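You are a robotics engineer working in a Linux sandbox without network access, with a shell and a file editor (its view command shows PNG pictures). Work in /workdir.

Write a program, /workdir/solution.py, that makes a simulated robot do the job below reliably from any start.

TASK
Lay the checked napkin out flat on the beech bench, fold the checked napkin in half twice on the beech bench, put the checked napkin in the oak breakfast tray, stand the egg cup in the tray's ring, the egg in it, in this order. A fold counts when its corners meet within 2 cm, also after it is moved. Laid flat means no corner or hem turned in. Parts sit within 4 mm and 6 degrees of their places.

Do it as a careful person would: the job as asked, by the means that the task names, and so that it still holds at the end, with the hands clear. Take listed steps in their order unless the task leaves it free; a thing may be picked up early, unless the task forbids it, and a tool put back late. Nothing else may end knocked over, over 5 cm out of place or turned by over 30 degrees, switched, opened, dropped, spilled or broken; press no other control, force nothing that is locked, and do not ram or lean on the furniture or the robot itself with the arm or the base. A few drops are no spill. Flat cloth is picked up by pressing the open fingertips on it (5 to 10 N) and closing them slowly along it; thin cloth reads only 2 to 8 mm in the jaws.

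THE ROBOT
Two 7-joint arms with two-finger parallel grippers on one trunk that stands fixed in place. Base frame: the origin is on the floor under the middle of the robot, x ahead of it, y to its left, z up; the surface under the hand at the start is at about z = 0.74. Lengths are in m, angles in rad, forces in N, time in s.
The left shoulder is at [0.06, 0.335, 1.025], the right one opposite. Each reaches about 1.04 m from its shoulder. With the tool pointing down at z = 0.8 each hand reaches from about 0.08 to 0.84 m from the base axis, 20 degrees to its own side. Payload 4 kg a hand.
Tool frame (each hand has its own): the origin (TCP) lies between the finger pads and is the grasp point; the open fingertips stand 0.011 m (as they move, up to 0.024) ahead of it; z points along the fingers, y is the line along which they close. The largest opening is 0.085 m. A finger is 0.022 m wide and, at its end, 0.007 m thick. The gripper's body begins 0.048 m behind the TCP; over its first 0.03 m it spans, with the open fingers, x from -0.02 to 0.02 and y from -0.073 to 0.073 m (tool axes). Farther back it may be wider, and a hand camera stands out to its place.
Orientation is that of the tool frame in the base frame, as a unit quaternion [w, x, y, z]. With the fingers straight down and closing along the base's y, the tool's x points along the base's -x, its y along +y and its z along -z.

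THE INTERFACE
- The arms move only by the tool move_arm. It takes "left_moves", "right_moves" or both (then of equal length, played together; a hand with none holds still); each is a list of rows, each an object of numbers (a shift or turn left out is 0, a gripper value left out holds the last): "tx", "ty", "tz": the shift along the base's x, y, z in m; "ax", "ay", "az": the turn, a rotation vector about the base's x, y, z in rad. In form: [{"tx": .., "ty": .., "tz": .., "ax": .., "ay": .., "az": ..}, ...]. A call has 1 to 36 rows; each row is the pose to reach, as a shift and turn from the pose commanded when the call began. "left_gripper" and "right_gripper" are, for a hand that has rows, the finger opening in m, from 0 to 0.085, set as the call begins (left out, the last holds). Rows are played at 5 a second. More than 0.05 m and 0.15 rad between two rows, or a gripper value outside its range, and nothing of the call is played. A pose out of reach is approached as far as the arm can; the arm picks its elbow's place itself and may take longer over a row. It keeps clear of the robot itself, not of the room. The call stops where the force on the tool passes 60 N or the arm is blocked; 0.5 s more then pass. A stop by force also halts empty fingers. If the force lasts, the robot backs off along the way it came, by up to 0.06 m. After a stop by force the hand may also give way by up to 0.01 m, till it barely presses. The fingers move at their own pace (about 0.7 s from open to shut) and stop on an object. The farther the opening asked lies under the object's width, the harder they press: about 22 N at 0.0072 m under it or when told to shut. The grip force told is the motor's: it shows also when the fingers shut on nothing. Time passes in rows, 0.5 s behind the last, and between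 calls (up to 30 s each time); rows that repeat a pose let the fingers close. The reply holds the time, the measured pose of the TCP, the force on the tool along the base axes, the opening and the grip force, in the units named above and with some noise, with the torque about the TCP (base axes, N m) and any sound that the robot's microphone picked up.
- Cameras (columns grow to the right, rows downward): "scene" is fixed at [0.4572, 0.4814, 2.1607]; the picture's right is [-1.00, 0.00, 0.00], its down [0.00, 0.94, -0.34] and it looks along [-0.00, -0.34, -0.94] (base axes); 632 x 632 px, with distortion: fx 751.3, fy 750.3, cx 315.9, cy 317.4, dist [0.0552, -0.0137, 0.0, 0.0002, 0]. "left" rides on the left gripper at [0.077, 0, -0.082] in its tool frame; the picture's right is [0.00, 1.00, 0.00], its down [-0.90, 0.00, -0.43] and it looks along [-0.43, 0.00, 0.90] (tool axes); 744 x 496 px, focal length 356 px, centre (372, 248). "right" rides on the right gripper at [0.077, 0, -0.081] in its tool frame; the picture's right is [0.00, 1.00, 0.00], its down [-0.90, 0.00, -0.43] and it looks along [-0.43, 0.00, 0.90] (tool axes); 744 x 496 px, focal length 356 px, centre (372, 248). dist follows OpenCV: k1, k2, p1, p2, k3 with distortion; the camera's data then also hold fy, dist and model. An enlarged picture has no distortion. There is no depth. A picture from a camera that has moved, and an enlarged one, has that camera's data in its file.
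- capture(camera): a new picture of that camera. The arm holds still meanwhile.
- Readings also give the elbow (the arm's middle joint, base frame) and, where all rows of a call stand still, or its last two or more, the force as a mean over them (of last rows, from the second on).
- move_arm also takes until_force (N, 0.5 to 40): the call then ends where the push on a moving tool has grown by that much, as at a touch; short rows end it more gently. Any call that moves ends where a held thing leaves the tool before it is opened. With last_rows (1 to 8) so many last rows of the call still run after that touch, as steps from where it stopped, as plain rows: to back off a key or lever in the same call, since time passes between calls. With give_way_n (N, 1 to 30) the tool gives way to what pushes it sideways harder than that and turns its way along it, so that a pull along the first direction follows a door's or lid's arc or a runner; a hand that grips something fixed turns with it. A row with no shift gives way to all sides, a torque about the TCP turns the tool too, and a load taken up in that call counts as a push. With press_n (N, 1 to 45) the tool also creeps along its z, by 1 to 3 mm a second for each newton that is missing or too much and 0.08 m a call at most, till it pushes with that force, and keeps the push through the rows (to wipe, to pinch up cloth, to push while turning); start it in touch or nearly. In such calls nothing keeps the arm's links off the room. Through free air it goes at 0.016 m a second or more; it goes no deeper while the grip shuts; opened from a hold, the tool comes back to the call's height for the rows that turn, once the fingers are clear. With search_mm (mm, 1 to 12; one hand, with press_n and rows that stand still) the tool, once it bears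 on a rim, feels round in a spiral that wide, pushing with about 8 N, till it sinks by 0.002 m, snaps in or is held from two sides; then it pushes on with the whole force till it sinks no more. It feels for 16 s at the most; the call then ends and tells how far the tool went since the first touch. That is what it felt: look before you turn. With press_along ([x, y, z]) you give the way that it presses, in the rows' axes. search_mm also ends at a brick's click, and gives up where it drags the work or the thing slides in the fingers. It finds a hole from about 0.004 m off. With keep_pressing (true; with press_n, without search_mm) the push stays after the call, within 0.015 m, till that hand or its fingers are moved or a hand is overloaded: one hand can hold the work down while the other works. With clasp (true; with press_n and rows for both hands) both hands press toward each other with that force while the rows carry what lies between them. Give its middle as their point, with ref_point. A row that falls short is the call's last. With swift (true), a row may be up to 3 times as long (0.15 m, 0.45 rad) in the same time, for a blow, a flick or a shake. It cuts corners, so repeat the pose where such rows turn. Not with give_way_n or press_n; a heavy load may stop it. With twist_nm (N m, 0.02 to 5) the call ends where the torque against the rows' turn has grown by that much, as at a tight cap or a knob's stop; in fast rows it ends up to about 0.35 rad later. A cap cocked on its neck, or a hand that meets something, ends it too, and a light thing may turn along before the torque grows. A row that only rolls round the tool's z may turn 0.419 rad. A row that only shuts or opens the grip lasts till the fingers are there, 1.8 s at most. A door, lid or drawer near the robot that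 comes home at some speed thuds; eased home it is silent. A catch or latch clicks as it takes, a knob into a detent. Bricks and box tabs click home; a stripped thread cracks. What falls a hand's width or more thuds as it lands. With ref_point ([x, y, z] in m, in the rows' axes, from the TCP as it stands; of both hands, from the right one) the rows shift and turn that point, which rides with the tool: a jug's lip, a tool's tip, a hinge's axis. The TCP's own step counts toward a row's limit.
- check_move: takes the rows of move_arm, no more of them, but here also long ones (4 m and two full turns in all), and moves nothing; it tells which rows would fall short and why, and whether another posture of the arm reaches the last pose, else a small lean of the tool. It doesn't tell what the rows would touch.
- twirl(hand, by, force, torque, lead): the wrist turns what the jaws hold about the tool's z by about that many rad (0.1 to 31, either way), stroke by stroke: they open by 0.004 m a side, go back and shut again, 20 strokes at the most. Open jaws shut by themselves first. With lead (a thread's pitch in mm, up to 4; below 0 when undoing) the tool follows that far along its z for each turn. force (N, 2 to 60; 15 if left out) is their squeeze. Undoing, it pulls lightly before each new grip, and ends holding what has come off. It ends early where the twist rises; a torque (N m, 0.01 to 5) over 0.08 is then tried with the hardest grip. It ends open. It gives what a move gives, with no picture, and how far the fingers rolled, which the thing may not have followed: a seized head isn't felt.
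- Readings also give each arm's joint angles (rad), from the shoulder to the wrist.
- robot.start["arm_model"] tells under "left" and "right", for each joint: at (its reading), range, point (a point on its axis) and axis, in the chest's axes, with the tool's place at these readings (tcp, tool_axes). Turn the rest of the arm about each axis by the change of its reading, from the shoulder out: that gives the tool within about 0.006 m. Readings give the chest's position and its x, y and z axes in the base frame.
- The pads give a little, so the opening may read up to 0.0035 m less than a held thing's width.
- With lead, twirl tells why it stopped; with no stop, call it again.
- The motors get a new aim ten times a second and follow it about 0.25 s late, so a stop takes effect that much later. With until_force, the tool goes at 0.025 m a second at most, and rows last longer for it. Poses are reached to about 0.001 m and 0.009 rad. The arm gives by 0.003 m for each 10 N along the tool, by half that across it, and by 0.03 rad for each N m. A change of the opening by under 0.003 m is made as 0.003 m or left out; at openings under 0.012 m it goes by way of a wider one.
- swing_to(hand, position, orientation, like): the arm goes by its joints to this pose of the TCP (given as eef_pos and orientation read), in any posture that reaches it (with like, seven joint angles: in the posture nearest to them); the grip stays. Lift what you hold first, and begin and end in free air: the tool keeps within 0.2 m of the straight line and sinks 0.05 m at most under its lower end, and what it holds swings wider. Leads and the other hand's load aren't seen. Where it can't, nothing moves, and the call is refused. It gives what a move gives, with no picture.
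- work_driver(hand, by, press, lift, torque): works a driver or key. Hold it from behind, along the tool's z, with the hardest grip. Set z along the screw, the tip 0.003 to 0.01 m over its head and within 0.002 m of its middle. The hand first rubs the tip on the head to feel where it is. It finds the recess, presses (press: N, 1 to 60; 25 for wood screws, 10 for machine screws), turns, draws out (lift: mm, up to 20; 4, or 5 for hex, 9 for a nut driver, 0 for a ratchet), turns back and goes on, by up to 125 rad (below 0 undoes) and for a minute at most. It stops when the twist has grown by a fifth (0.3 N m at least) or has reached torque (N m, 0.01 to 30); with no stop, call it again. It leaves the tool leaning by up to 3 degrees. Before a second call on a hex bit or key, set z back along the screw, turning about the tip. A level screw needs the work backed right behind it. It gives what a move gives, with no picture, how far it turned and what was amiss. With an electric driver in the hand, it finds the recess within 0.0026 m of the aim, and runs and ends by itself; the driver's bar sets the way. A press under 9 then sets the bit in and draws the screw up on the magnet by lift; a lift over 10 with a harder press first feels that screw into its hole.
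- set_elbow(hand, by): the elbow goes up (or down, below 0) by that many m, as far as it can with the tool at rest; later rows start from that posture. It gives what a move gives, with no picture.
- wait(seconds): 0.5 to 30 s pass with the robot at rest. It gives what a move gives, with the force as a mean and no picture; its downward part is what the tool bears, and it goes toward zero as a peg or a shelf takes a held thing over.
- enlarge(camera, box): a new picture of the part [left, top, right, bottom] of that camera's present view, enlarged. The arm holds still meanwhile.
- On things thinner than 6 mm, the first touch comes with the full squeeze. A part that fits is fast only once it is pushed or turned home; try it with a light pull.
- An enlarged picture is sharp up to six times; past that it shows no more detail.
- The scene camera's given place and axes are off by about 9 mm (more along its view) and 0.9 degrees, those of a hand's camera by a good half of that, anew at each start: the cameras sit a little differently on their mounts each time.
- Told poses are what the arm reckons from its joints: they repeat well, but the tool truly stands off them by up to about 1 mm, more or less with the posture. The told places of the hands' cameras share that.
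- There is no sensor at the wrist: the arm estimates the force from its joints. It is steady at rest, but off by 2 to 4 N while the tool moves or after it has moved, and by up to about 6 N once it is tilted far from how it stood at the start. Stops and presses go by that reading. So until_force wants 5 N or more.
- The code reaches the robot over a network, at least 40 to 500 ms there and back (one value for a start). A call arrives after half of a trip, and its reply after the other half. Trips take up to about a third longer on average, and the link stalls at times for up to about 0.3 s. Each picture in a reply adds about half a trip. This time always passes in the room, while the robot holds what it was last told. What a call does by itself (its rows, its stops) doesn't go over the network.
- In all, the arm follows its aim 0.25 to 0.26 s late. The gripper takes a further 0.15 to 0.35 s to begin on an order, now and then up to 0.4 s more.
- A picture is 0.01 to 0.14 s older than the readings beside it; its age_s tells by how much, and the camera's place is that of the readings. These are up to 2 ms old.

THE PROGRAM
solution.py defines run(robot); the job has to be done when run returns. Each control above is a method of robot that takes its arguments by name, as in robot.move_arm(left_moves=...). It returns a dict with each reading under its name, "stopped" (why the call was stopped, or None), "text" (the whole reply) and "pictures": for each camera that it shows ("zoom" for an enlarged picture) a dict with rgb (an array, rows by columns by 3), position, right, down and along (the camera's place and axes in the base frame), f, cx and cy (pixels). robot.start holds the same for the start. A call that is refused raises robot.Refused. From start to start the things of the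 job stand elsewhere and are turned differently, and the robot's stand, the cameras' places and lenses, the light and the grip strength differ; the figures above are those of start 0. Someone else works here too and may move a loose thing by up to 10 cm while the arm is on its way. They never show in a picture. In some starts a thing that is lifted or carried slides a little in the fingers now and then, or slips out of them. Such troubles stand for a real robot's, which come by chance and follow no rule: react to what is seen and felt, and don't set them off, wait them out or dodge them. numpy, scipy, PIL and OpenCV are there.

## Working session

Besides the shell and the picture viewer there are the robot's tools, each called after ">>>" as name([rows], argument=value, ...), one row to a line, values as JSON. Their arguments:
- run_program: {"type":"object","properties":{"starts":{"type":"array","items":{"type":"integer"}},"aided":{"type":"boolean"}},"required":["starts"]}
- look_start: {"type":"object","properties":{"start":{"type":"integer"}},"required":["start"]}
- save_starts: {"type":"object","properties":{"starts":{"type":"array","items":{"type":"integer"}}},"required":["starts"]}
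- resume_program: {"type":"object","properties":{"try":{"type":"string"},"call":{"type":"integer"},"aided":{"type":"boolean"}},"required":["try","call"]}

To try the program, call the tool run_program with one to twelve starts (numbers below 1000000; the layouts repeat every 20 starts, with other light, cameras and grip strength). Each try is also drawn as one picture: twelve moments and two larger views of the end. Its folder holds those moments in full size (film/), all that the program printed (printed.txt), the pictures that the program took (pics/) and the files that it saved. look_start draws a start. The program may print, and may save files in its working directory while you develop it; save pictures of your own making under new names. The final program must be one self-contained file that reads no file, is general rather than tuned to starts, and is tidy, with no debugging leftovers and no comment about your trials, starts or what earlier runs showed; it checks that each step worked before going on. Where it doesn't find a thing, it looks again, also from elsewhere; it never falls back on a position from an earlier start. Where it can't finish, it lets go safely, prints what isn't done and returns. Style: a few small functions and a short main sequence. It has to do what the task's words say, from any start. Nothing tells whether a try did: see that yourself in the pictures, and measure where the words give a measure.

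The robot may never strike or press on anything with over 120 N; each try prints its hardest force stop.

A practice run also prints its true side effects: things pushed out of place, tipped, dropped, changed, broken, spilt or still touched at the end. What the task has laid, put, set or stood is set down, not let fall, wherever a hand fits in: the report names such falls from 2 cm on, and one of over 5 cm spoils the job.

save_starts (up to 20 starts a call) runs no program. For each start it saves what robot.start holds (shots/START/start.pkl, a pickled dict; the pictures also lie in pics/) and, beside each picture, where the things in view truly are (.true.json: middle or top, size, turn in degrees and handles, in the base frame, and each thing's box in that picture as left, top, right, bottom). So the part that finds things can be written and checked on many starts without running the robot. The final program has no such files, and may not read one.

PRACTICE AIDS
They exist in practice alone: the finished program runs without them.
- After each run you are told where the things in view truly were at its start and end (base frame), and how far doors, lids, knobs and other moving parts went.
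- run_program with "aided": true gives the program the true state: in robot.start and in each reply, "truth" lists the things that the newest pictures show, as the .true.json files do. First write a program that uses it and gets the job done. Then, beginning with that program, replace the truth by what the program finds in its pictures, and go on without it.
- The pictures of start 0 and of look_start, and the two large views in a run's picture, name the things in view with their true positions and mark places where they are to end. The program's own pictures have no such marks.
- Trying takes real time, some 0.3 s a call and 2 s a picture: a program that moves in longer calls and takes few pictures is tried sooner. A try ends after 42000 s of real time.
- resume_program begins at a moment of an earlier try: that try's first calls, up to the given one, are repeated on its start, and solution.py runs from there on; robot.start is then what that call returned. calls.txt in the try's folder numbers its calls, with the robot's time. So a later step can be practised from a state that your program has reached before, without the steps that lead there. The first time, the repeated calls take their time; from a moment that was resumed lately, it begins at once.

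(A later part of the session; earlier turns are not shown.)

```bash
cd /workdir; cat dev/p3_fold.py dev/p4_egg.py dev/p5_main.py
```

```text
# ---------------------------------------------------------------- folding the napkin

GATHER = 0.039                  # opening of the jaws for the pinch that starts the first fold
JUT = 0.0215                    # how far the doubled napkin's end is carried past the inside of the tray's rim
LAP = 0.0105                    # how far the second fold is to lap over; lifting it by its crease takes that back
ROLL = [(0.017, 0.05, 0.2), (0.052, 0.05, -0.3), (0.11, 0.038, -0.5), (0.19, 0.03, -0.5), (0.29, 0.032, -0.3)]


def fills(cloth, least, most):
    """Whether the napkin fills a rectangle whose sides lie between these sizes."""
    if cloth.area < 0.9 * np.prod(least):
        return False
    size = cloth.extent()
    print('extent', mm(size), round(cloth.area / size.prod(), 2))
    return (size > least).all() and (size < most).all() and cloth.area > 0.92 * size.prod()


def edge_near(view, xy, inward):
    """The point of the outline that lies from xy along `inward`."""
    edge = view.edge[norm(view.edge - xy) < 0.032]
    if not len(edge):
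        raise Trouble('an edge is not where it was')
    return xy + np.median((edge - xy) @ inward) * inward


def middle_spots(arms, site, cloth, edges):
    """Spots at two opposite edges, on the line between the stripes that halves them; the jaws shut along the edges."""
    spots, reds, ways = {}, {}, {h: along(b.xy - a.xy) for h, (a, b) in edges.items()}
    for hand, (a, b) in edges.items():
        way, middle = ways[hand], (a.xy + b.xy) / 2
        spots[hand] = spot(hand, middle + INSET * left_of(way), bearing(-left_of(way)), np.pi)
        reds[hand] = cloth.stripe_phase(middle, way) * way
        if not can_pinch(site, hand, spots[hand]):
            raise Trouble('the napkin lies out of reach')
    to_red = CHECK / 4 * np.sign((reds['left'] + reds['right']) @ way) * way
    spots = {h: moved(p, reds[h] - to_red) for h, p in spots.items()}
    for hand, view in close_look(arms, spots).items():
        way, inward = ways[hand], left_of(ways[hand])
        xy = edge_near(view, spots[hand][:2], inward)
        spots[hand][:2] = xy + view.stripe_phase(xy + to_red, way) * way + INSET * inward
    return spots


def fold_once(arms, site, cloth):
    """Lift the flat napkin by the middles of two hems and lay it down doubled, one end just over the tray's rim."""
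    near_left, near_right, far_right, far_left = cloth.four_tips()
    site.find_tray(arms)
    pinch(arms, middle_spots(arms, site, cloth, {'left': (far_left, near_left), 'right': (near_right, far_right)}), GATHER)
    drape(arms, site.in_tray(PLACE + 0.08, JUT - (TRAY[1] + NAPKIN) / 2), unit(site.tray.turn), HALVES, ledge=0.022)
    release(arms, HANDS)


def stroke_off(arms, opening, way, path):
    """Open the left hand a little and take it away along `way`, which lays down the edge that it held."""
    arms.still(['left'], 2, opening)
    arms.go({'left': [raised(moved(arms.aim['left'], on * way), up) for on, up in path]}, step=0.015)


def clamp_end(arms, p, way):
    """Put one finger of the left hand under the end that juts over the rim, and shut the other on it from above."""
    before = moved(p, -0.035 * way)
    arms.travel({'left': raised(before, 0.05), 'right': parked('right')}, 0.04)
    for _ in range(2):
        arms.go({'left': [before, before, p]}, step=0.015, rest=1)
        arms.go({'left': raised(p, 0.003)}, 0.0, rest=2)
        if arms.holds('left'):
            return
        arms.go({'left': [raised(p, 0.003), raised(before, 0.003)]}, 0.04, step=0.01)
    raise Trouble('the end of the napkin is not in the jaws')


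def see_strip(arms, site):
    """The part of the doubled napkin that lies flat beside the tray, if its hems lie on each other."""
    middle = site.in_tray(PLACE, -0.32)
    pic = arms.look_at(middle, 0.3, 'left')
    cv2.fillConvexPoly(pic['free'], project(pic, lifted(rectangle(TRAY + 0.1, site.tray), BENCH)).astype(np.int32), 0)
    cloth = see_napkin(pic, middle, 0.25, height=0.005)
    if cloth is None or not fills(cloth, (0.175, 0.27), (0.194, 0.325)):
        raise Trouble('the first fold is not true')
    return cloth


def roll_over(arms, rim, end, under):
    """Roll the held end from the rim to the other end, and on until its stripes lie over those seen `under` it."""
    way, heading = along(end - rim), arms.aim['left'][3]
    path = ROLL + [(norm(end - rim) - 0.02, 0.028, -0.15)]
    arms.go({'left': [pose(rim + on * way, height, heading, lean * way) for on, height, lean in path]}, step=0.025, rest=1)
    xy = end - 0.1 * way
    shift = np.subtract(*(view.stripe_phase(xy, way, (0, 0.07)) for view in (near_view(arms, 'left', xy, 0.004), under)))
    print('pred', mm(wrap(shift - CHECK / 2, 0.002, CHECK)))
    arms.go({'left': moved(arms.aim['left'], max(0, LAP - wrap(shift - CHECK / 2, 0.002, CHECK)) * way)}, step=0.008)
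    if not arms.holds('left'):
        raise Trouble('the napkin slipped')
    stroke_off(arms, 0.012, way, [(0.015, 0.002), (0.04, 0.006), (0.045, 0.05)])


def fold_again(arms, site, cloth):
    """Take the doubled napkin by the end on the rim and roll that end over, low down, onto the other one."""
    near_left, near_right, far_right, far_left = cloth.box()
    way = along(near_right + far_right - near_left - far_left)
    end = near_right + 0.035 * left_of(way)
    rim, watch = end + depth_in(TRAY, site.tray, end) * way, pose(end - (0.03, 0), 0.11)
    arms.travel({'left': pose(rim - (0.05, 0), 0.08), 'right': watch})
    jut, under = jut_past(arms.look('left'), rim, -way), near_view(arms, 'right', end - 0.04 * way)
    end = edge_near(under, end, -way)
    print('jut', mm(jut))
    if not 0.007 < jut < 0.026:
        raise Trouble('the end of the napkin does not jut over the rim')
    clamp_end(arms, pose(rim + min(0.009, 0.021 - jut) * way, 0.029, bearing(left_of(way)), way), way)
    roll_over(arms, rim, end, under)
    arms.travel({'left': parked('left')})
    arms.travel({'right': watch})
    lap = (edge_near(near_view(arms, 'right', end), end, -way) - end) @ way
    print('lap', mm(lap))
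    if lap > 0.018:
        raise Trouble('the second fold reaches too far')


def carry(arms, site, cloth):
    """Take the folded napkin by the middle of its last fold and draw it over the rim into the tray."""
    near_left, _, _, far_left = cloth.box()
    way, into = left_of(along(far_left - near_left)), left_of(unit(site.tray.turn))
    p = spot('left', (near_left + far_left) / 2, bearing(far_left - near_left))
    p[:2] = edge_near(close_look(arms, {'left': p})['left'], p[:2], -way) - 0.01 * way
    pinch(arms, {'left': p}, 0.032, 0.012)
    end = pose(site.in_tray(PLACE, NAPKIN / 4 - 0.013), 0.016, site.tray.turn, -0.2 * into)
    arms.go({'left': [raised(moved(p, 0.03 * way), 0.044), raised(moved(end, -0.03 * into), 0.034), end]}, step=0.025)
    stroke_off(arms, 0.016, into, [(0.008, 0.004), (0.022, 0.03), (0.022, 0.08)])


def put_in_tray(arms, site):
    """Carry the twice folded napkin into the tray, and see that it lies there as a true square."""
    guess = site.in_tray(PLACE, -0.39)
    for _ in range(3):
        cloth = survey(arms, site, guess, 0.26, 0.008)
        if not fills(cloth, (0.175, 0.175), (0.2, 0.205)):
            raise Trouble('the second fold is not true')
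        site.tray, guess = locate(arms, 'tray', TRAY, 0.07, site.tray.xy, 'left', 0.32), cloth.centre
        try:
            carry(arms, site, cloth)
            break
        except Trouble as trouble:
            print('carrying the napkin:', trouble)
            arms.park(HANDS)
    cloth = survey(arms, site, site.in_tray(PLACE, 0), 0.26, 0.014)
    if norm(cloth.centre - site.in_tray(PLACE, 0)) > 0.03 or not fills(cloth, (0.175, 0.175), (0.198, 0.198)) or cloth.extent().sum() > 0.39:
        raise Trouble('the napkin does not lie folded in the tray')


def serve_napkin(arms, site):
    """Lay the napkin flat, fold it twice and put it in the tray; after a mishap, begin again."""
    for _ in range(5):
        try:
            fold_once(arms, site, lay_flat(arms, site))
            fold_again(arms, site, see_strip(arms, site))
            return put_in_tray(arms, site)
        except Trouble as trouble:
            print('folding the napkin:', trouble)
            set_down(arms, site)
    raise Trouble('the napkin would not fold true')


# ---------------------------------------------------------------- the egg cup and the egg

CLEAR = 0.072                   # height over the bench at which a carried thing's foot clears the egg
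SEEN = 0.8                      # match from which a circle is believed
IN_CUP = TRAY_FLOOR + 0.02      # height of the egg's foot in the cup


def floor_at(site, xy):
    return BOARD[2] if depth_in(BOARD, site.board, xy) > -0.003 else TRAY_FLOOR if depth_in(TRAY, site.tray, xy) > 0 else BENCH


def search(arms, site, thing, guess):
    """Roughly where a round thing stands; where it is not near the guess, the rest of the bench is looked over."""
    for xy in (guess, site.board.xy, site.middle, site.tray.xy, site.board.xy + (0.2, 0), site.board.xy + (0, -0.15)):
        seen = find_circle(arms.look_at(xy, 0.24), thing, xy, 0.2, floor_at(site, xy))
        if seen.match > SEEN:
            return seen.xy
    raise Trouble(f'the {thing.name} is not in sight')


def standing_back(p):
    """The pose from which the camera looks nearly straight down on what is under p."""
    return moved(p, -(0.055 + 0.04 * norm(p[4:])) * unit(p[3]))


def stance(hand, xy, lean):
    """A pose over xy with this lean, from which the hand can look and go down; None if it has none."""
    for heading in bearing(xy - shoulder(hand)[:2]) + SIDE[hand] * np.array([0, -0.5, 0.5, -1, 1, -1.5]):
        p = pose(xy, CLEAR + 0.028, heading, lean * unit(heading))
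        if all(reaches(hand, q, 0.012) for q in (p, raised(p, -CLEAR), standing_back(p))):
            return p


def carrier(start, goal):
    """The hand that can carry a thing upright from start to goal with the least lean, and that lean."""
    for lean in np.arange(0, 0.8, 0.03):
        for hand in HANDS:
            if all(stance(hand, xy, lean) is not None for xy in (start, goal)):
                return hand, lean
    raise Trouble('no hand reaches both places')


def sight(arms, hand, p, thing, floor):
    """Where a round thing near p stands, as seen from straight above."""
    for _ in range(3):
        arms.travel({hand: standing_back(p)}, None)
        seen = find_circle(arms.look(hand), thing, p[:2], 0.11, floor)
        if seen.match < SEEN:
            break
        if norm(seen.xy - p[:2]) < 0.015:
            return seen.xy
        p = np.r_[seen.xy, p[2:]]
    raise Trouble(f'the {thing.name} is not where it was')


def grasp(arms, site, hand, p, thing):
    """Take the thing near p and lift it; gives the height of the fingertips over its foot."""
    arms.travel({h: standing_back(p) if h == hand else parked(h) for h in HANDS})
    xy = sight(arms, hand, p, thing, floor_at(site, p[:2]))
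    floor, hold, width = floor_at(site, xy), thing.hold + 0.011 * norm(p[4:]), 2 * thing.radius
    low = np.r_[xy, floor + hold, p[3:]]
    if not reaches(hand, low):
        raise Trouble(f'the {thing.name} was moved')
    arms.go({hand: np.r_[xy, p[2:]]}, width + 0.021, rest=2)
    arms.go({hand: low}, until_force=9)
    seen = find_circle(arms.look(hand), thing, xy, 0.03, floor)
    if norm(arms.aim[hand][:3] - low[:3]) > 0.005 or seen.match < 0.4 or norm(seen.xy - xy) > 0.007:
        raise Trouble(f'the {thing.name} is not between the fingers')
    arms.go({hand: low}, width + 0.008)
    arms.still([hand], 3, width - 0.008)
    arms.go({hand: [raised(low, 0.02), raised(low, BENCH + CLEAR - floor)]}, step=0.02)
    if not arms.holds(hand):
        raise Trouble(f'the {thing.name} is not in the hand')
    return hold


def lower(arms, hand, xy, height):
    """Lower the held thing at xy until it is borne. Gives how far over that height the fingertips then stand."""
    low = np.r_[xy, height, arms.aim[hand][3:]]
    arms.go({hand: [np.r_[xy, arms.aim[hand][2:]], raised(low, 0.028)]}, step=0.02, rest=2)
    arms.go({hand: raised(low, -0.01)}, step=0.003, until_force=5)
    return arms.aim[hand][2] - height


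def let_go(arms, hand):
    width = arms.opening(hand)
    for more in (0.004, 0.018):
        arms.still([hand], 2, min(OPEN, width + more))
    arms.lift([hand], 0.08)


def set_aside(arms, site):
    """Bring the hands up, and stand what one of them holds at the free place. Gives that place, if one did."""
    arms.go({h: raised(p, max(0, BENCH + 0.1 - p[2])) for h, p in arms.aim.items()}, step=0.025)
    xy = site.middle - (0.08, 0)
    for hand in filter(arms.holds, HANDS):
        arms.travel({hand: np.r_[xy, arms.aim[hand][2:]]}, None)
        lower(arms, hand, xy, BENCH + 0.02)
        let_go(arms, hand)
        return xy


def stand_in(arms, site, thing, holder, goal, foot, known=None):
    """Stand the thing in its holder near goal. Gives where the hand let go of it.

    `known` is such a place for the holder itself; it is truer than sight as long as the two agree.
    """
    start = site.board.xy
    for _ in range(6):
        try:
            start = search(arms, site, thing, start)
            hand, lean = carrier(start, goal)
            hold = grasp(arms, site, hand, stance(hand, start, lean), thing)
            over = stance(hand, goal, lean)
            goal = sight(arms, hand, over, holder, TRAY_FLOOR)
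            if not arms.holds(hand):
                raise Trouble(f'the {thing.name} slipped')
            xy = known if known is not None and norm(known - goal) < 0.004 else goal
            if lower(arms, hand, xy, foot + hold) > thing.early:
                raise Trouble(f'the {thing.name} is borne too high')
            placed, start = arms.aim[hand][:2], goal
            let_go(arms, hand)
            if norm(sight(arms, hand, np.r_[goal, over[2:]], thing, foot) - goal) > 0.006:
                raise Trouble(f'the {thing.name} does not sit in the {holder.name}')
            return placed
        except Trouble as trouble:
            print(f'placing the {thing.name}:', trouble)
            aside = set_aside(arms, site)
            start = start if aside is None else aside
    raise Trouble(f'the {thing.name} would not go into the {holder.name}')


# ---------------------------------------------------------------- the job

def run(robot):
    arms = Arms(robot)
    undone = ['the napkin folded in the tray', 'the egg cup in its ring', 'the egg in the cup']
    try:
        serve_napkin(arms, Site(arms))
        undone.pop(0)
        site = Site(arms)
        cup = stand_in(arms, site, CUP, RING, search(arms, site, RING, site.tray.xy), TRAY_FLOOR)
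        undone.pop(0)
        stand_in(arms, site, EGG, CUP, cup, IN_CUP, cup)
    except Trouble as trouble:
        print(f'Stopped, as {trouble}. Not done: ' + ', '.join(undone) + '.')
    with suppress(Trouble):
        arms.park(HANDS)
```

```bash
cd /workdir; cat dev/log.py dev/x42.py dev/x47.py; cat dev/sv.py dev/g.sh dev/t9.py dev/t14.py; nproc; ls runs | tail -30
```

```text
# ================= DEV
import time, json, pickle, traceback
class Logged:
    def __init__(s, robot, limit=400):
        s.r = robot; s.start = robot.start; s.Refused = robot.Refused; s.n = 0; s.t0 = time.time(); s.log = open('log.txt', 'w'); s.limit = limit; s.held = False
        s.truth = {t['name'] + ('' if 'centre' in t else ' top'): t for t in robot.start.get('truth') or []}; s.t = robot.start['time_s']; s.tb = s.t
    def __getattr__(s, name):
        def call(**k):
            if s.t - s.tb > s.limit: raise SystemError('time limit')
            r = getattr(s.r, name)(**k); s.n += 1; s.t = r.get('time_s') or s.t
            extra = [l for l in r['text'].split('\n') if not l.startswith(('left_', 'right_', 'chest', 'time_s', 'left joints', 'right joints', 'stopped in', 'stops so far'))]
            fr = [f.name for f in traceback.extract_stack()[:-1] if f.filename.endswith('solution.py') and f.name not in ('play', 'run', 'wrapped')]
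            args = {a: (len(v) if isinstance(v, list) and a.endswith('moves') else v) for a, v in k.items()}
            s.log.write(f"[{s.n}] {'>'.join(fr[-3:])} t={s.t} real={time.time()-s.t0:.0f} {args} {(r.get('stopped') or '')[:90]} " + ' | '.join(f"{h[0]} {r[h+'_eef_pos']} F{r[h+'_contact_force']} o{r[h+'_opening']} g{r[h+'_grip_force']} q7 {r[h+'_joint angles'][6]}" for h in HANDS if h+'_eef_pos' in r) + str(extra if 'left_eef_pos' in r and extra else '') + '\n')
            if 'left_eef_pos' in r and (extra or r.get('stopped') and 'lower' not in fr): print(f'  [{s.n}]', fr[-3:], (r.get('stopped') or '')[:70], extra)
            held = any(r.get(h + '_grip_force', 0) > 8 and r[h + '_opening'] > 0.03 for h in HANDS)
            for t in r.get('truth') or []:
                key = t['name'] + ('' if 'centre' in t else ' top'); old = s.truth.get(key); s.truth[key] = t
                if t['name'] == 'checked napkin': s.log.write(f"      NAPKIN {(np.array(t['own_corners'])*1000).round().astype(int).tolist()} {t['lies_open']} {t['top_z']}\n")
                elif old and 'centre' in t and norm(np.subtract(old['centre'], t['centre'])) > 0.003 and not s.held and not held: print(f'  [{s.n}] MOVED', key, old['centre'], t['centre'], t.get('tilt'))
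            s.log.flush(); s.held = held if 'left_eef_pos' in r else s.held
            return r
        return call
    def nap(s, tag=''):
        t = s.truth.get('checked napkin')
        if not t: print(f'[{s.n}] t={s.t}', tag); return
        K = np.array(t['own_corners']); D = norm(K[:, None] - K)
        sides = (norm(K - np.roll(K, 1, 0)) * 1000).round().astype(int).tolist()
        print(f'[{s.n}] t={s.t}', tag, (K * 1000).round().astype(int).tolist(), 'sides', sides, f'max {D.max()*1000:.0f}', t['lies_open'], t['top_z'])

def traced(name, after=None):
    f = globals()[name]
    def wrapped(*a, **k):
        if not after: print('  >', name)
        out = f(*a, **k)
        if after: after(out)
        return out
    globals()[name] = wrapped

def describe(c):
    tips = c.four_tips(); s = f'seen {c.area/NAPKIN**2:.2f}'
    if tips and c.area > 0.85 * NAPKIN ** 2:
        xy = np.array([t.xy for t in tips]); s += f' m{min(t.match for t in tips):.2f} {(norm(xy-np.roll(xy,-1,0))*1000).round().astype(int).tolist()} h{min(c.hem_match(a,b) for a,b in zip(tips,tips[1:]+tips[:1])):.2f}'
    t = R.truth.get('checked napkin')
    if t and t['lies_open'] > 0.85: k = K(); s += f" | {t['lies_open']} {(norm(k - np.roll(k, 1, 0)) * 1000).round().astype(int).tolist()} {t['top_z']}"
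    print(f'[{R.n}] t={R.t:.0f}', s.replace(', ', ' '), end=' ')

def begin(robot, limit=400):
    global R, START
    import os
    R = Logged(robot, limit); START = int(os.getcwd().split('start')[-1]) if 'start' in os.getcwd() else 0
    traced('survey', describe)
    for n in ('fetch',): traced(n)
    return R

def slot():
    import os
    for k in range(200):
        try: os.mkdir(f'/workdir/dev/lock/{k}'); return k
        except FileExistsError: pass

SITES = {100: ((0.5, 0.321, 0.007), (0.404, -0.342, 0)), 89: ((0.455, 0.272, 0.014), (0.342, -0.404, -0.04)), 114: ((0.399, 0.371, 0), (0.302, -0.287, -0.14)), 80: ((0.506, 0.321, 0.007), (0.404, -0.341, 0))}
def resumed(robot, tray=None, board=None, limit=400):
    begin(robot, limit)
    if tray is None and START in SITES: tray, board = SITES[START]
    r = R.wait(seconds=0.5)
    if r['left_opening'] < 0.03 or r['right_opening'] < 0.03: Arms.swing = lambda *a: None
    R.start = dict(r, pictures={h: R.capture(camera=h)['pictures'][h] for h in HANDS})
    if tray is None:
        arms = Arms(R); site = Site(arms); print('site', [tuple(np.r_[f.xy, f.turn].round(3).tolist()) for f in (site.tray, site.board)]); return arms, site
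    site = Site.__new__(Site); it = iter([Frame(np.array(f[:2]), f[2], 1) for f in (tray, board)])
    globals()['locate'], keep = (lambda *a: next(it)), locate
    arms = Arms(R); site.__init__(arms); globals()['locate'] = keep
    return arms, site

def K():
    if "checked napkin" not in R.truth: R.truth["checked napkin"] = dict(own_corners=np.zeros((4, 3)), lies_open=0, top_z=0)
    return np.array(R.truth['checked napkin']['own_corners'])

def rel(tag, arms=None):
    k = K(); m = k.mean(0)
    if arms or norm(k[:, None] - k).max() < 0.1:
        c = np.array(R.truth['checked napkin'].get('centre', m)); d = along(c[:2] - m[:2]); a = bearing(d) + np.pi / 4
        k = (k - m) @ np.array([[*unit(a), 0], [*left_of(unit(a)), 0], [0, 0, 1]]).T + m
    print(f'[{R.n}]', tag, mm(k - np.r_[m[:2], BENCH]), f'max {norm(k[:, None] - k).max()*1000:.0f}', 'top', mm(R.truth['checked napkin']['top_z'] - BENCH), mm(m[:2]) if not arms else '')

def mm(v): return str((np.array(v) * 1000).round().astype(int).tolist()).replace(', ', ' ').replace('] [', '|').replace('[[', '[').replace(']]', ']')

def zoom(hands=HANDS):
    for h in hands: R.enlarge(camera=h, box=[252, 190, 492, 380])


def tell(tag, arms, K0):
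    print(f'[{R.n}]', tag, mm(K() - K0), [arms.opening(h) for h in HANDS])

def pairs(tag):
    k = K(); p = sorted(norm(k[:, None] - k)[np.triu_indices(4, 1)] * 1000)
    print(f'[{R.n}] t={R.t:.0f} {tag}', np.round(p[:2] if p[-1] > 200 else p[-1:]).astype(int).tolist())

def dev(robot, limit):
    begin(robot, limit); g = globals(); f = g['spread']
    def spread(arms, site, cloth, steps):
        try: f(arms, site, cloth, steps)
        finally: print('  ', steps[-1])
    g['spread'] = spread
    traced('see_strip', lambda c: pairs('FOLD1')); traced('put_in_tray', lambda c: pairs('TRAY'))
    traced('locate', lambda fr: R.t > 60 and fr.match < 0.75 and print('match', round(fr.match, 2)))

job = run
def run(robot):
    dev(robot, 700)
    try: job(R)
    except SystemError as e: print('END', e)

def tail_view(arms, near):
    arms.travel({'left': above(near, 0.32)})
    return see_napkin(arms.look('left'), near, 0.25)

def run(robot):
    begin(robot, 200); arms = Arms(R); site = Site(arms)
    cloth = survey(arms, site, np.array([0.6, site.y - 0.3]))
    tip = min((t for t in cloth.tips if can_pinch(site, 'right', corner_spot(t)[0])), key=lambda t: 6 * norm(t.xy - (site.near, site.y)) - cloth.promise(t))
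    p, outward = corner_spot(tip)
    arms.travel({'left': parked('left'), 'right': raised(p, 0.11)})
    pinch(arms, {'right': p}, 0.045)
    heading = min((-np.pi / 2, np.pi / 2), key=lambda a: abs(wrap(a + np.pi / 2 - p[3] + outward)))
    x, y = site.past_board + 0.145, min(site.y + 0.115, 0.1)
    for twist, shake in ((0, 0), (0, 0), (0.7, 0), (-0.7, 0), (0, 1), (0, 2), (0, 0)):
        arms.go({'left': [parked('left')] * 2, 'right': [raised(arms.aim['right'], 0.12), pose((x, y), 0.5, heading + twist, (0.4, 0.45))]}, rest=2)
        q = arms.aim['right']
        if shake == 1: arms.play({'right': [raised(q, -0.11 * (i % 2)) for i in range(1, 7)] + [q] * 6}, swift=True)
        if shake == 2: arms.play({'right': [q + [0, 0, 0, 0.41 * a, 0, 0] for a in (1, 2, 1, 0, -1, -2, -1, 0, 1, 0, -1, 0, 0, 0, 0, 0)]}, swift=True)
        arms.go({'right': [pose((x, y - 0.06), 0.43, heading + twist, (0.3, 0.35)), pose((x + 0.02, y - 0.5), 0.06, heading)]}, step=0.04)
        view = tail_view(arms, (x - 0.03, y - 0.08))
        if not arms.holds('right'): break
    print(R.t, heading)
"""sv.py cols half kind runs... : draw the pictures taken by function `kind` in these runs"""
import sys,re; sys.path.insert(0,'/workdir/dev')
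from t1 import *
def shots(run,kind):
    fs=[f for f in sorted(glob.glob(f'/workdir/runs/{run}/pics/*.png'),key=lambda f:int(f.split('/')[-1].split('_')[0])) if '/000_' not in f]
    L=open(f'/workdir/runs/{run}/log.txt').read().split('\n'); out=[]
    ms=[(re.match(r"\[(\d+)\] (\S*) .*'camera': '(\w+)'",l),i) for i,l in enumerate(L)]; ms=[(m,i) for m,i in ms if m]
    for (m,i),f in zip(ms,fs[len(fs)-len(ms):]):
        if re.search(kind,m[2]): out.append((f,int(m[1]),np.array(eval(L[i+1].split('NAPKIN ')[1].split(']]')[0]+']]'))/1000 if 'NAPKIN' in L[i+1] else None))
    return out
if __name__=='__main__':
    cols,half,kind=int(sys.argv[1]),float(sys.argv[2]),sys.argv[3]; ims=[]; sl=eval('slice(%s)'%os.environ.get('N','99')); SZ=int(os.environ.get('SZ',300))
    for run in sys.argv[4:]:
        for f,n,K in shots(run,kind)[sl]:
            if 'scene' in f: continue
            p=cal(f); c=see_napkin(p,centre_of(p),half)
            if not c: continue
            im=draw(c,f"{run.replace('_start','s')} [{n}] {f[-12:-4]}",SZ)
            if K is not None:
                for j,k in enumerate(K): cv2.putText(im,str(j),tuple(int(SZ*(1-v/(2*half)))+d for v,d in zip((k[:2]-c.top.origin)[::-1],(-3,4))),0,0.4,(0,255,0),1)
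            ims.append(im)
    save(ims,'/tmp/a.png',cols)
#!/bin/bash
# g.sh run from to : compact log
awk -v a=$2 -v b=$3 '/^\[/{n=substr($1,2)+0} n>=a&&n<=b' /workdir/runs/$1/log.txt | sed -E "s/ real=[0-9]+//; s/\{[^}]*\}//; s/ F\[[^]]*\]//g; s/ g[0-9.]+//g; s/\['stops so far: 1'\]//; s/, / /g; s/([0-9]\.[0-9]{3})[0-9]/\1/g" | cut -c1-${4:-210}
import sys,re; sys.path.insert(0,'/workdir/dev')
from sv import *
mm=lambda v: str((np.array(v)*1000).round().astype(int).tolist()).replace(', ',' ')
for run in sys.argv[1:]:
    L=open(f'/workdir/runs/{run}/log.txt').read().split('\n'); P=open(f'/workdir/runs/{run}/printed.txt').read()
    def K(i): 
        while 'NAPKIN' not in L[i]: i+=1
        return np.array(eval(L[i].split('NAPKIN ')[1].split(']]')[0]+']]'))
    for i,l in enumerate(L):
        if 'see_strip>look_at>look' in l: k0=K(i); top=np.argsort(-k0[:,1])[:2]; top=top[np.argsort(k0[top,2])]; bot=[j for j in range(4) if j not in top]
        if 'fold_again>near_view>look' in l and 'fold_again>travel' in L[i-2] and 'fold_again>travel' in L[i-4]:
            k=K(i); b=k[bot].mean(0); e=[j for j in range(i,len(L)) if 'carry>stroke_off>go' in L[j]]; ke=K(e[0]) if e else k*0
            s=[j for j in range(i,len(L)) if 'carry>pinch>shut' in L[j]]
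            print(run,'rim',(k0[top[1]]-k0[top[0]])[:2],'bot',(k[bot[0]]-k[bot[1]])[:2],'outer',(b-k[top[0]])[:2].round(),'inner',(b-k[top[1]])[:2].round(),'max',norm(k[:,None]-k).max().round(),'| tray',norm(ke[:,None]-ke).max().round(),re.findall(r'(?:jut|pred|lap) (-?\d+)',P)[:3],[re.search(r' o([\d.]+)',L[j])[1] for j in s[2:3]])
import sys; sys.path.insert(0,'/workdir/dev')
from sv import *
rows=[]; cols=int(sys.argv[1])
for run in sys.argv[2:]:
    ims=[]
    for f,m,K in shots(run,'tail_')[:cols]:
        p=cal(f); c=see_napkin(p,K[:,:2].mean(0)+(0,0.06),0.19); t=c.top
        im=np.clip(cv2.resize(t.rgb[::-1,::-1],(220,220),interpolation=cv2.INTER_AREA)*1.35,0,255).astype(np.uint8)
        P=lambda xy: tuple(int(220*(1-v/0.38)) for v in (xy-t.origin)[::-1])
        for j,q in enumerate(K): cv2.putText(im,str(j),tuple(np.add(P(q[:2]),(-3,4)).tolist()),0,0.4,(0,255,0),1)
        im=im[40:180].copy(); cv2.putText(im,f'{run[-3:]} {m}',(2,11),0,0.4,(255,255,0),1)
        ims.append(im)
    if ims: rows.append(np.hstack(ims+[ims[0]*0]*(cols-len(ims))))
cv2.imwrite('/tmp/a.png',np.vstack(rows)[...,::-1])
2
196_start124
197_start124
198_start124
199_start124
200_start124
201_start124
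202_start124
203_start124
204_start124
205_start124
206_start124
207_start128
207_start129
207_start130
207_start131
207_start132
207_start133
207_start134
207_start135
207_start136
207_start137
207_start138
207_start139
208_start129
208_start130
208_start131
208_start132
208_start133
208_start134
208_start137
```

```bash
cd /workdir; for s in 129 130 131 132 133 136 138 139; do echo "== $s"; cut -c1-150 runs/207_start$s/printed.txt; done
```

```text
== 129
[7] t=23 seen 0.32   [15] ['pinch', 'lift', 'go'] stopped in row 3 (right hand): the held thing left the tool; the comma []
   corner
spreading the napkin: stopped in row 3 (right hand): the held thing left the tool; the commanded pose is now the measured one
[25] t=63 seen 0.33    corner
[50] t=130 seen 0.52    part hem
[66] t=170 seen 0.84    hem
[82] t=212 seen 0.87 | 0.86 [262 341 364 315] 0.769   [90] ['hang_flat', 'drape', 'go']  ['left hand out of reach, approached as far as the arm can: r
   hem
spreading the napkin: a hand fell short of its place
  [92] ['park', 'lift', 'go']  ['left hand out of reach, approached as far as the arm can: row 1 (row 1: the arm would meet the other arm; short by 0.
  [93] ['park', 'travel', 'go'] stopped in row 14 (left hand): the force on the tool passed its limit  ['the left wrist leant on something, up to 6 N'
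  [94] ['set_down', 'park', 'swing'] stopped (left hand): the arm was blocked (hand on the other arm); the  ['stopped (left hand): the arm was blocked
  [95] ['lay_flat', 'set_down', 'go'] stopped in row 4 (right hand): the arm was blocked (hand on the other  ['right hand out of reach, approached as 
  [97] ['park', 'lift', 'go'] stopped in row 3 (right hand): the arm was blocked (hand on the other  []
[100] t=257 seen 0.52    corner
[125] t=323 seen 0.56    hem
[143] t=366 seen 0.98 m0.28 [364 372 377 333] h-0.82 | 0.97 [342 369 362 327] 0.753    smooth
[150] t=385 seen 0.98 m0.25 [372 373 373 336] h-0.90 | 0.97 [345 370 369 326] 0.751    smooth
[157] t=404 seen 0.99 | 0.98 [343 369 369 337] 0.75    hem
[173] t=445 seen 0.98 | 0.97 [339 370 369 337] 0.751 [180] t=465 seen 0.99 | 0.99 [340 372 368 330] 0.75 [196] t=505 seen 0.81    iron
[203] t=527 seen 0.83    hem
[219] t=566 seen 0.98 m0.19 [372 375 375 359] h0.29 | 0.97 [357 375 368 348] 0.762    smooth
[226] t=583 seen 0.99 m0.58 [377 374 375 369] h0.88 | 0.98 [358 371 367 355] 0.752    smooth
[233] t=600 seen 0.99 m0.58 [376 374 375 369] h0.87 | 0.99 [358 372 367 356] 0.752    hem
[249] t=642 seen 0.99 m0.63 [371 376 374 369] h0.86 | 0.97 [355 376 372 359] 0.751    smooth
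[256] t=658 seen 1.00 m0.72 [377 376 372 372] h0.87 | 0.98 [357 375 370 360] 0.752 [263] t=679 seen 1.00 m0.90 [377 376 372 378] h0.94 | 1.0 [369 377 
[265] t=681 seen 1.00 m0.88 [379 376 372 375] h0.95 | 1.0 [369 377 370 364] 0.759 END time limit
== 130
[6] t=12 seen 0.27    corner
[31] t=69 seen 0.68    part hem
[47] t=104 seen 0.82   [55] ['hang_flat', 'drape', 'go'] stopped in row 11 (left hand): the arm was blocked (arm near the other []
   hem
spreading the napkin: stopped in row 11 (left hand): the arm was blocked (arm near the other arm); the commanded pose is now the measured one
  [57] ['park', 'lift', 'go']  ['left hand out of reach, approached as far as the arm can: row 2 (row 2: the arm would meet the other arm; short by 0.
[64] t=150 seen 0.22    corner
[89] t=211 seen 0.53    hem
[105] t=245 seen 0.82    hem
[121] t=279 seen 0.85 m0.20 [318 364 317 364] h-0.81   [129] ['hang_flat', 'drape', 'go']  ['left hand out of reach, approached as far as the arm can:
   hem
spreading the napkin: a hand fell short of its place
  [131] ['park', 'lift', 'go']  ['left hand out of reach, approached as far as the arm can: row 2 (row 2: the arm would meet the other arm; short by 0
[138] t=324 seen 0.25    corner
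[163] t=386 seen 0.45    corner
[188] t=450 seen 0.62   [197] ['hang_flat', 'drape', 'go'] stopped in row 22 (left hand): the held thing left the tool; the comma []
   hem
spreading the napkin: stopped in row 22 (left hand): the held thing left the tool; the commanded pose is now the measured one
[205] t=488 seen 0.83    part hem
[221] t=526 seen 0.82    part hem
[237] t=565 seen 0.87 m0.42 [340 363 325 363] h-0.56 | 0.86 [335 328 291 360] 0.768    hem
[253] t=602 seen 0.97 | 0.96 [372 325 325 366] 0.751    hem
[269] t=639 seen 0.99 m0.91 [370 376 374 377] h0.84 | 0.97 [374 365 371 369] 0.75 extent [190 300] 0.99
[289] t=679 FOLD1 [4, 14]
jut 13
pred -3
END time limit
== 131
[7] t=22 seen 0.28    corner
[32] t=92 seen 0.58    hem
[48] t=129 seen 0.85    hem
[64] t=167 seen 0.88 m0.43 [342 376 327 349] h-0.80 | 0.88 [281 335 326 375] 0.765    hem
[80] t=205 seen 0.86    hem
[96] t=243 seen 0.88 m0.49 [354 377 327 356] h-0.95 | 0.87 [282 343 345 375] 0.757    hem
[112] t=282 seen 0.88 | 0.87 [283 331 350 375] 0.762    hem
[128] t=320 seen 0.89 | 0.87 [280 333 343 376] 0.759    corner
[153] t=382 seen 0.51    corner
[178] t=441 seen 0.62    hem
[194] t=479 seen 0.98 | 0.96 [359 348 348 358] 0.753    hem
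[210] t=516 seen 0.98 | 0.97 [340 347 349 363] 0.753 [217] t=535 seen 0.99 | 0.98 [351 348 350 365] 0.753 [233] t=574 seen 0.87 | 0.87 [271 348 307 36
[240] t=591 seen 0.87 | 0.87 [278 346 307 374] 0.757    hem
[256] t=629 seen 0.98 m0.50 [363 375 364 369] h0.62 | 0.97 [373 355 351 357] 0.752    smooth
[263] t=646 seen 0.99 m0.56 [360 376 369 372] h0.88 | 0.98 [375 354 352 362] 0.752    smooth
[270] t=662 seen 0.99 m0.70 [369 377 369 373] h0.90 | 0.98 [376 362 354 362] 0.751    hem
END time limit
== 132
[6] t=12 seen 0.23    corner
[31] t=75 seen 0.44    corner
[56] t=139 seen 0.64    hem
spreading the napkin: a pinch took no cloth
[71] t=168 seen 0.62    part hem
[87] t=203 seen 0.86    hem
[103] t=241 seen 0.98 | 0.97 [341 363 374 350] 0.751    hem
[119] t=277 seen 1.00 | 0.98 [341 370 375 350] 0.751 [126] t=300 seen 1.00 | 0.98 [344 371 374 345] 0.75 [142] t=334 seen 0.85    iron
[149] t=350 seen 0.85    hem
[165] t=386 seen 0.98 m0.73 [366 366 368 371] h0.83 | 0.97 [365 368 365 367] 0.75    smooth
[172] t=402 seen 0.99 m0.82 [366 373 370 372] h0.90 | 0.98 [364 368 367 369] 0.75 extent [189 299] 0.98
[192] t=443 FOLD1 [3, 12]
jut 6
folding the napkin: the end of the napkin does not jut over the rim
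[203] t=460 seen 0.55    part hem
[219] t=495 seen 0.79    hem
[235] t=532 seen 0.92 m0.25 [358 359 349 335] h-0.82 | 0.91 [351 333 356 354] 0.76    hem
[251] t=568 seen 0.96 m0.54 [371 346 375 375] h-0.05 | 0.94 [369 373 368 345] 0.757    smooth
[258] t=586 seen 1.00 m0.83 [370 375 374 374] h0.92 | 0.98 [370 373 367 370] 0.749 extent [185 299] 1.01
[278] t=624 FOLD1 [2, 9]
jut 16
pred -4
lap 11
[294] t=656 seen 0.26 extent [193 193] 0.96
[310] t=684 seen 0.25 extent [195 192] 0.95
[310] t=684 TRAY [8]
END time limit
== 133
[7] t=21 seen 0.29    corner
[32] t=85 seen 0.41    corner
[57] t=142 seen 0.33    corner
[82] t=199 seen 0.64    part hem
[98] t=233 seen 0.84   [106] ['hang_flat', 'drape', 'go']  ['left hand out of reach, approached as far as the arm can: row 8 (row 8: the arm would mee
   hem
spreading the napkin: a hand fell short of its place
  [108] ['park', 'lift', 'go']  ['left hand out of reach, approached as far as the arm can: row 1 (row 1: the arm would meet the other arm; short by 0
[115] t=279 seen 0.26    corner
[140] t=337 seen 0.49    part hem
[156] t=375 seen 0.78   [164] ['hang_flat', 'drape', 'go']  ['left hand out of reach, approached as far as the arm can: row 3 (row 3: the arm would me
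   hem
spreading the napkin: a hand fell short of its place
[173] t=418 seen 0.37   [192] ['pinch', 'lift', 'go'] stopped in row 3 (left hand): the held thing left the tool; the comman []
   corner
spreading the napkin: stopped in row 3 (left hand): the held thing left the tool; the commanded pose is now the measured one
[200] t=475 seen 0.34    corner
[225] t=537 seen 0.64    corner
[250] t=595 seen 0.52    hem
[266] t=629 seen 0.87 | 0.86 [308 348 337 307] 0.766    hem
[282] t=665 seen 0.90 | 0.9 [316 309 345 327] 0.765    hem
[298] t=700 seen 0.92 | 0.91 [326 330 349 326] 0.758    hem
END time limit
== 136
[6] t=11 seen 0.28    corner
[31] t=67 seen 0.59    hem
[47] t=101 seen 0.98 m0.78 [375 364 374 365] h0.37 | 0.98 [363 374 365 374] 0.754    smooth
[54] t=115 seen 1.00 m0.83 [368 374 375 375] h0.91 | 0.99 [374 368 374 376] 0.748 extent [190 299] 0.98
[74] t=156 FOLD1 [4, 7]
jut 18
pred -3
lap 22
folding the napkin: the second fold reaches too far
[96] t=196 seen 0.27    corner
[121] t=249 seen 0.63    hem
[137] t=283 seen 0.98 m0.82 [372 366 371 375] h0.88 | 0.97 [366 375 373 362] 0.757 extent [191 300] 0.97
[157] t=322 FOLD1 [4, 18]
jut 18
pred -13
lap 19
folding the napkin: the second fold reaches too far
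[179] t=362 seen 0.27   [198] ['pinch', 'lift', 'go'] stopped in row 3 (left hand): the held thing left the tool; the comman []
   corner
spreading the napkin: stopped in row 3 (left hand): the held thing left the tool; the commanded pose is now the measured one
[206] t=424 seen 0.34    corner
[231] t=488 seen 0.32    corner
[256] t=541 seen 0.45    hem
[272] t=575 seen 0.84    hem
[288] t=609 seen 0.97 | 0.95 [332 364 350 325] 0.757 [295] t=625 seen 0.97 | 0.96 [332 364 351 331] 0.757 [311] t=658 seen 0.83    iron
[318] t=676 seen 0.85    hem
END time limit
== 138
[6] t=12 seen 0.27    corner
spreading the napkin: a pinch took no cloth
[33] t=75 seen 0.42    corner
[58] t=134 seen 0.61    hem
[74] t=170 seen 0.98 m0.82 [373 375 371 366] h0.87 | 0.96 [363 369 372 371] 0.752 extent [190 299] 0.98
[94] t=210 FOLD1 [3, 17]
jut 18
pred 16
lap 1
[110] t=241 seen 0.25 extent [189 188] 0.99
[126] t=268 seen 0.27 extent [190 202] 0.98
folding the napkin: the napkin does not lie folded in the tray
[136] t=282 seen 0.33   > fetch
   fetch
[156] t=322 seen 0.30    corner
[182] t=392 seen 0.41    corner
[207] t=451 seen 0.62    hem
[223] t=486 seen 0.97 m0.39 [377 363 373 353] h-0.40 | 0.96 [370 348 358 369] 0.755    smooth
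[230] t=502 seen 0.99 m0.47 [362 368 370 375] h0.78 | 0.98 [368 358 358 373] 0.75    smooth
[237] t=517 seen 0.99 m0.77 [372 370 371 373] h0.75 | 0.99 [367 356 362 373] 0.75    hem
[253] t=552 seen 0.99 m0.49 [367 371 371 370] h0.76 | 0.98 [372 353 362 372] 0.749    smooth
[260] t=566 seen 1.00 m0.64 [370 374 368 376] h0.81 | 0.99 [370 359 363 375] 0.749 [267] t=585 seen 1.00 m0.64 [372 374 368 376] h0.77 | 0.99 [370 359
[290] t=636 seen 0.74   [300] ['spread', 'hang_flat', 'go']  ['right hand out of reach, approached as far as the arm can: row 6 (row 6: the arm would 
   part hem
spreading the napkin: a hand fell short of its place
[308] t=680 seen 0.64    hem
END time limit
== 139
[6] t=12 seen 0.31   [25] ['pinch', 'lift', 'go'] stopped in row 3 (left hand): the held thing left the tool; the comman []
   corner
spreading the napkin: stopped in row 3 (left hand): the held thing left the tool; the commanded pose is now the measured one
[33] t=79 seen 0.38    corner
[58] t=141 seen 0.54    part hem
[74] t=176 seen 0.74    hem
[90] t=212 seen 0.95 m0.12 [348 372 369 376] h-0.94 | 0.93 [334 375 370 371] 0.755    smooth
[97] t=229 seen 0.96 m0.65 [360 374 368 375] h-0.94 | 0.97 [346 375 369 373] 0.756    smooth
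[104] t=244 seen 0.96 m0.68 [360 375 369 376] h-0.94 | 0.95 [345 375 369 374] 0.756    hem
[120] t=281 seen 0.94 m0.20 [342 364 367 371] h-0.66 | 0.93 [333 371 366 340] 0.76    hem
[136] t=317 seen 0.90 m0.06 [338 339 367 370] h-0.98 | 0.89 [318 371 367 325] 0.761    hem
[152] t=354 seen 0.90 m0.04 [340 337 368 376] h-0.98 | 0.89 [320 374 368 322] 0.759    smooth
[159] t=371 seen 0.92 m0.09 [343 358 359 376] h-0.95 | 0.91 [339 375 358 329] 0.762    hem
[175] t=409 seen 0.95 m0.30 [355 374 368 375] h-0.71 | 0.94 [339 374 367 369] 0.759    corner
[201] t=474 seen 0.68    hem
[217] t=508 seen 0.97 m0.73 [372 367 339 373] h-0.98 | 0.94 [311 367 371 361] 0.757    smooth
[224] t=527 seen 0.96 m0.84 [368 370 344 374] h-0.98 | 0.95 [312 370 368 364] 0.756    smooth
[231] t=544 seen 0.96 m0.76 [368 368 338 374] h-0.97 | 0.95 [306 367 367 364] 0.755    hem
[247] t=579 seen 0.97 m0.88 [370 372 344 378] h-0.97 | 0.96 [317 370 369 364] 0.755    smooth
[254] t=598 seen 0.96 m0.74 [370 372 343 372] h-0.98 | 0.95 [312 371 369 363] 0.756 [261] t=614 seen 0.97 m0.14 [370 372 346 363] h-0.94 | 0.95 [312 3
[284] t=668 seen 0.86 m0.16 [375 321 367 322] h-0.24    smooth
[293] t=688 seen 0.88 m0.06 [374 314 373 324] h-0.44 | 0.88 [374 290 327 278] 0.759    smooth
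END time limit
```

```bash
cd /workdir; python3 dev/t14.py 7 208_start129 208_start130 208_start131 208_start132 208_start133 208_start134 208_start137; cat dev/t1.py
```

```text
import sys; sys.path.insert(0,'/workdir/dev')
from p1_vision import *; from ld import *
import pickle, os
def to_base_of(pic):
    A=axes(pic); ty=A[0]; tx=-0.9026*A[1]-0.4305*A[2]; tz=np.cross(tx,ty)
    T=np.array([tx,ty,tz]); o=pic['position']-np.array([0.077,0,-0.0815])@T
    return lambda p: o+p@T
FIX={}
def fix_of(run,h):
    if (run,h) not in FIX:
        p=load(sorted(glob.glob(f'{run}/pics/*_{h}.png'))[0]); FIX[run,h]=mount_error(p,to_base_of(p))
    return FIX[run,h]
def cal(f,run=None):
    p=load(f); h='left' if 'left' in f.split('/')[-1] else 'right'; tb=to_base_of(p)
    p=remounted(p,fix_of(run or f.split('/pics')[0],h)); p['free']=past_fingers(p,tb); return p
def centre_of(p):
    c=p['position'][:2]+p['along'][:2]*(0.74-p['position'][2])/p['along'][2]
    t=Top(p,c,0.5,res=0.002); m=napkin_mask(t)
    if m is None: return c
    ij=np.argwhere(m); return t.xy((ij.min(0)+ij.max(0))/2)
def draw(c,label,size=380):
    t=c.top; im=(t.rgb*(0.45+0.55*t.seen[...,None])).astype(np.uint8); P=lambda xy: tuple(((xy-t.origin)/t.res)[::-1].round().astype(int).tolist())
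    im=np.ascontiguousarray(im); cv2.polylines(im,[np.array([P(e) for e in c.edge])],True,(0,255,255),1)
    for h in c.hems(): cv2.line(im,P(h.ends[0]),P(h.ends[1]),(0,0,255),2)
    im=np.ascontiguousarray(im[::-1,::-1]); n=len(im); k=size/n; im=cv2.resize(im,(size,size),interpolation=cv2.INTER_AREA); Q=lambda xy: tuple(int(k*(n-1-v)) for v in P(xy))
    for k_ in c.tips: cv2.circle(im,Q(k_.xy),4,(0,255,0) if k_.match>0.62 else (255,0,255),1); cv2.putText(im,f'{k_.match:.2f}',Q(k_.xy),0,0.4,(255,255,255),1)
    for h in c.hems(): cv2.putText(im,f'{norm(h.ends[0]-h.ends[1])*1000:.0f}',Q(0.6*h.ends[0]+0.4*h.ends[1]+[0,0.02]),0,0.4,(255,255,0),1)
    cv2.putText(im,label,(3,12),0,0.42,(255,255,0),1); return im
if __name__=='__main__':
    ims=[]
    for f in sys.argv[3:]:
        p=cal(f); c=see_napkin(p,centre_of(p),float(sys.argv[2]))
        if c: ims.append(draw(c,f.replace('/pics','')[5:-4]))
    save(ims,'/tmp/a.png',int(sys.argv[1]))
```

View /tmp/a.png

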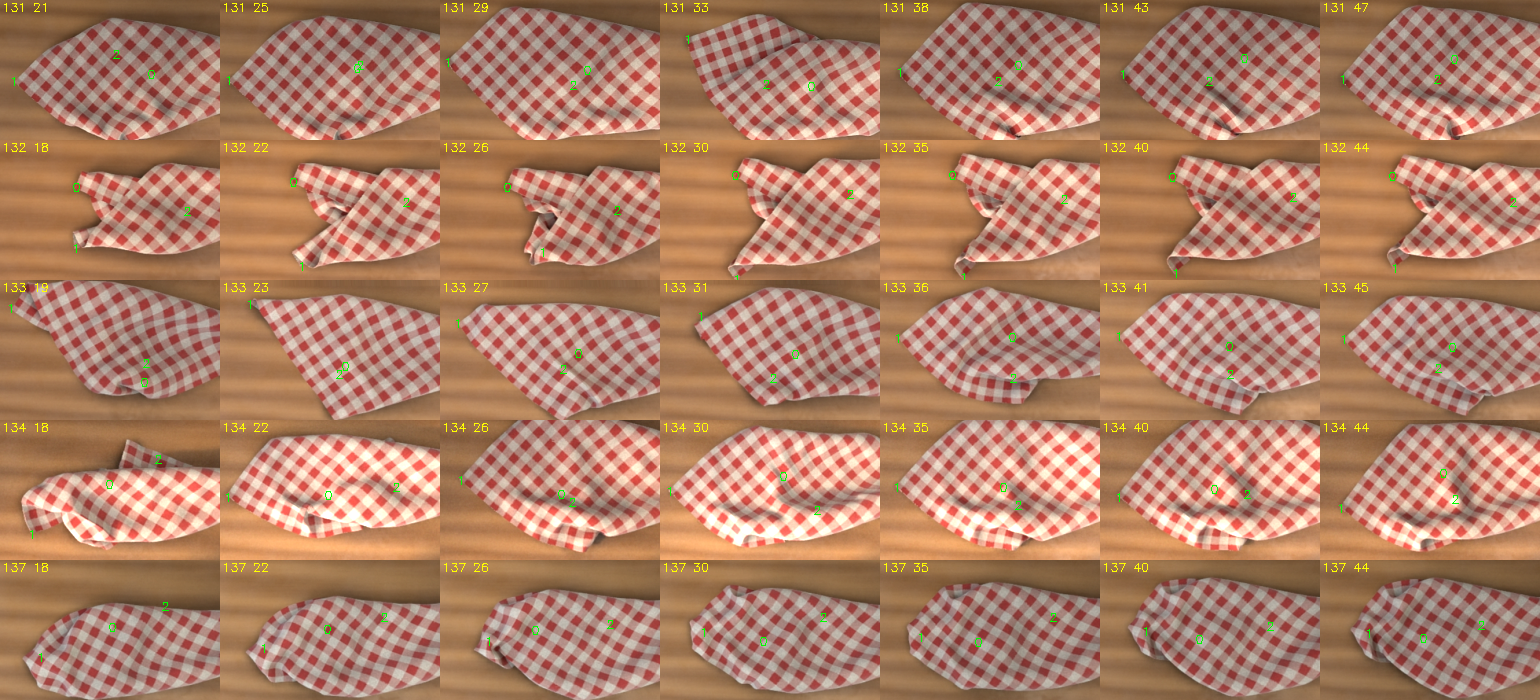

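```bash
cd /workdir; R=$(for d in runs/*; do grep -q '^lap' $d/printed.txt 2>/dev/null && basename $d; done | sort -n | tail -40); python3 dev/t9.py $R 2>&1 | cut -c1-200
```

```text
190_start114 rim [-3  4] bot [0 1] outer [ 0. 10.] inner [ 1. 18.] max 18.0 | tray 6.0 ['17', '5', '17'] ['0.0035']
191_start89 rim [-4  1] bot [0 0] outer [0. 8.] inner [ 2. 11.] max 11.0 | tray 5.0 ['15', '0', '12'] ['0.0032']
195_start120 rim [-1  0] bot [-4  1] outer [1. 4.] inner [ 0. 12.] max 12.0 | tray 38.0 ['10', '7', '11'] ['0.0044']
195_start121 rim [-5  1] bot [-1  4] outer [2. 7.] inner [6. 9.] max 13.0 | tray 9.0 ['13', '1', '9'] ['0.0031']
195_start122 rim [-2  1] bot [-1 -2] outer [4. 6.] inner [6. 8.] max 11.0 | tray 7.0 ['16', '0', '9'] ['0.0032']
195_start123 rim [-1 -2] bot [-2  2] outer [ 4. 12.] inner [ 5. 16.] max 17.0 | tray 8.0 ['14', '1', '16'] ['0.0031']
195_start126 rim [-2 -5] bot [1 1] outer [ 4. 14.] inner [ 6. 14.] max 17.0 | tray 12.0 ['11', '-4', '15'] ['0.0029']
195_start127 rim [-2  1] bot [-2  6] outer [2. 8.] inner [ 3. 10.] max 13.0 | tray 8.0 ['12', '-1', '9'] ['0.0033']
207_start128 rim [-3  1] bot [-3 -3] outer [ 2. -0.] inner [4. 8.] max 10.0 | tray 43.0 ['17', '6', '10'] ['0.0027']
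207_start128 rim [-3 -3] bot [-3  8] outer [-2. 10.] inner [0. 9.] max 19.0 | tray 11.0 ['17', '6', '10'] ['0.0033']
207_start132 rim [ 0 -5] bot [-2  0] outer [ 6. 10.] inner [6. 9.] max 12.0 | tray 8.0 ['6', '16', '-4'] ['0.0036']
207_start134 rim [-31  15] bot [-1  4] outer [-24.  -2.] inner [ 2. 10.] max 34.0 | tray 32.0 ['17', '6', '11'] ['0.0027']
207_start135 rim [-3  0] bot [-1 -3] outer [ 2. 12.] inner [ 4. 14.] max 17.0 | tray 9.0 ['20', '-1', '14'] ['0.0032']
207_start136 rim [-5  1] bot [1 1] outer [-2. 14.] inner [ 2. 20.] max 21.0 | tray 0.0 ['18', '-3', '22'] []
207_start136 rim [-4  1] bot [ 2 -4] outer [3. 7.] inner [ 3. 14.] max 16.0 | tray 0.0 ['18', '-3', '22'] []
207_start137 rim [ 3 -8] bot [ 0 -3] outer [2. 8.] inner [ 1. 10.] max 14.0 | tray 12.0 ['9', '-2', '8'] ['0.0029']
207_start138 rim [-3  8] bot [ 1 -3] outer [ -0. -16.] inner [ 0. -6.] max 20.0 | tray 37.0 ['18', '16', '1'] ['0.0027']
```

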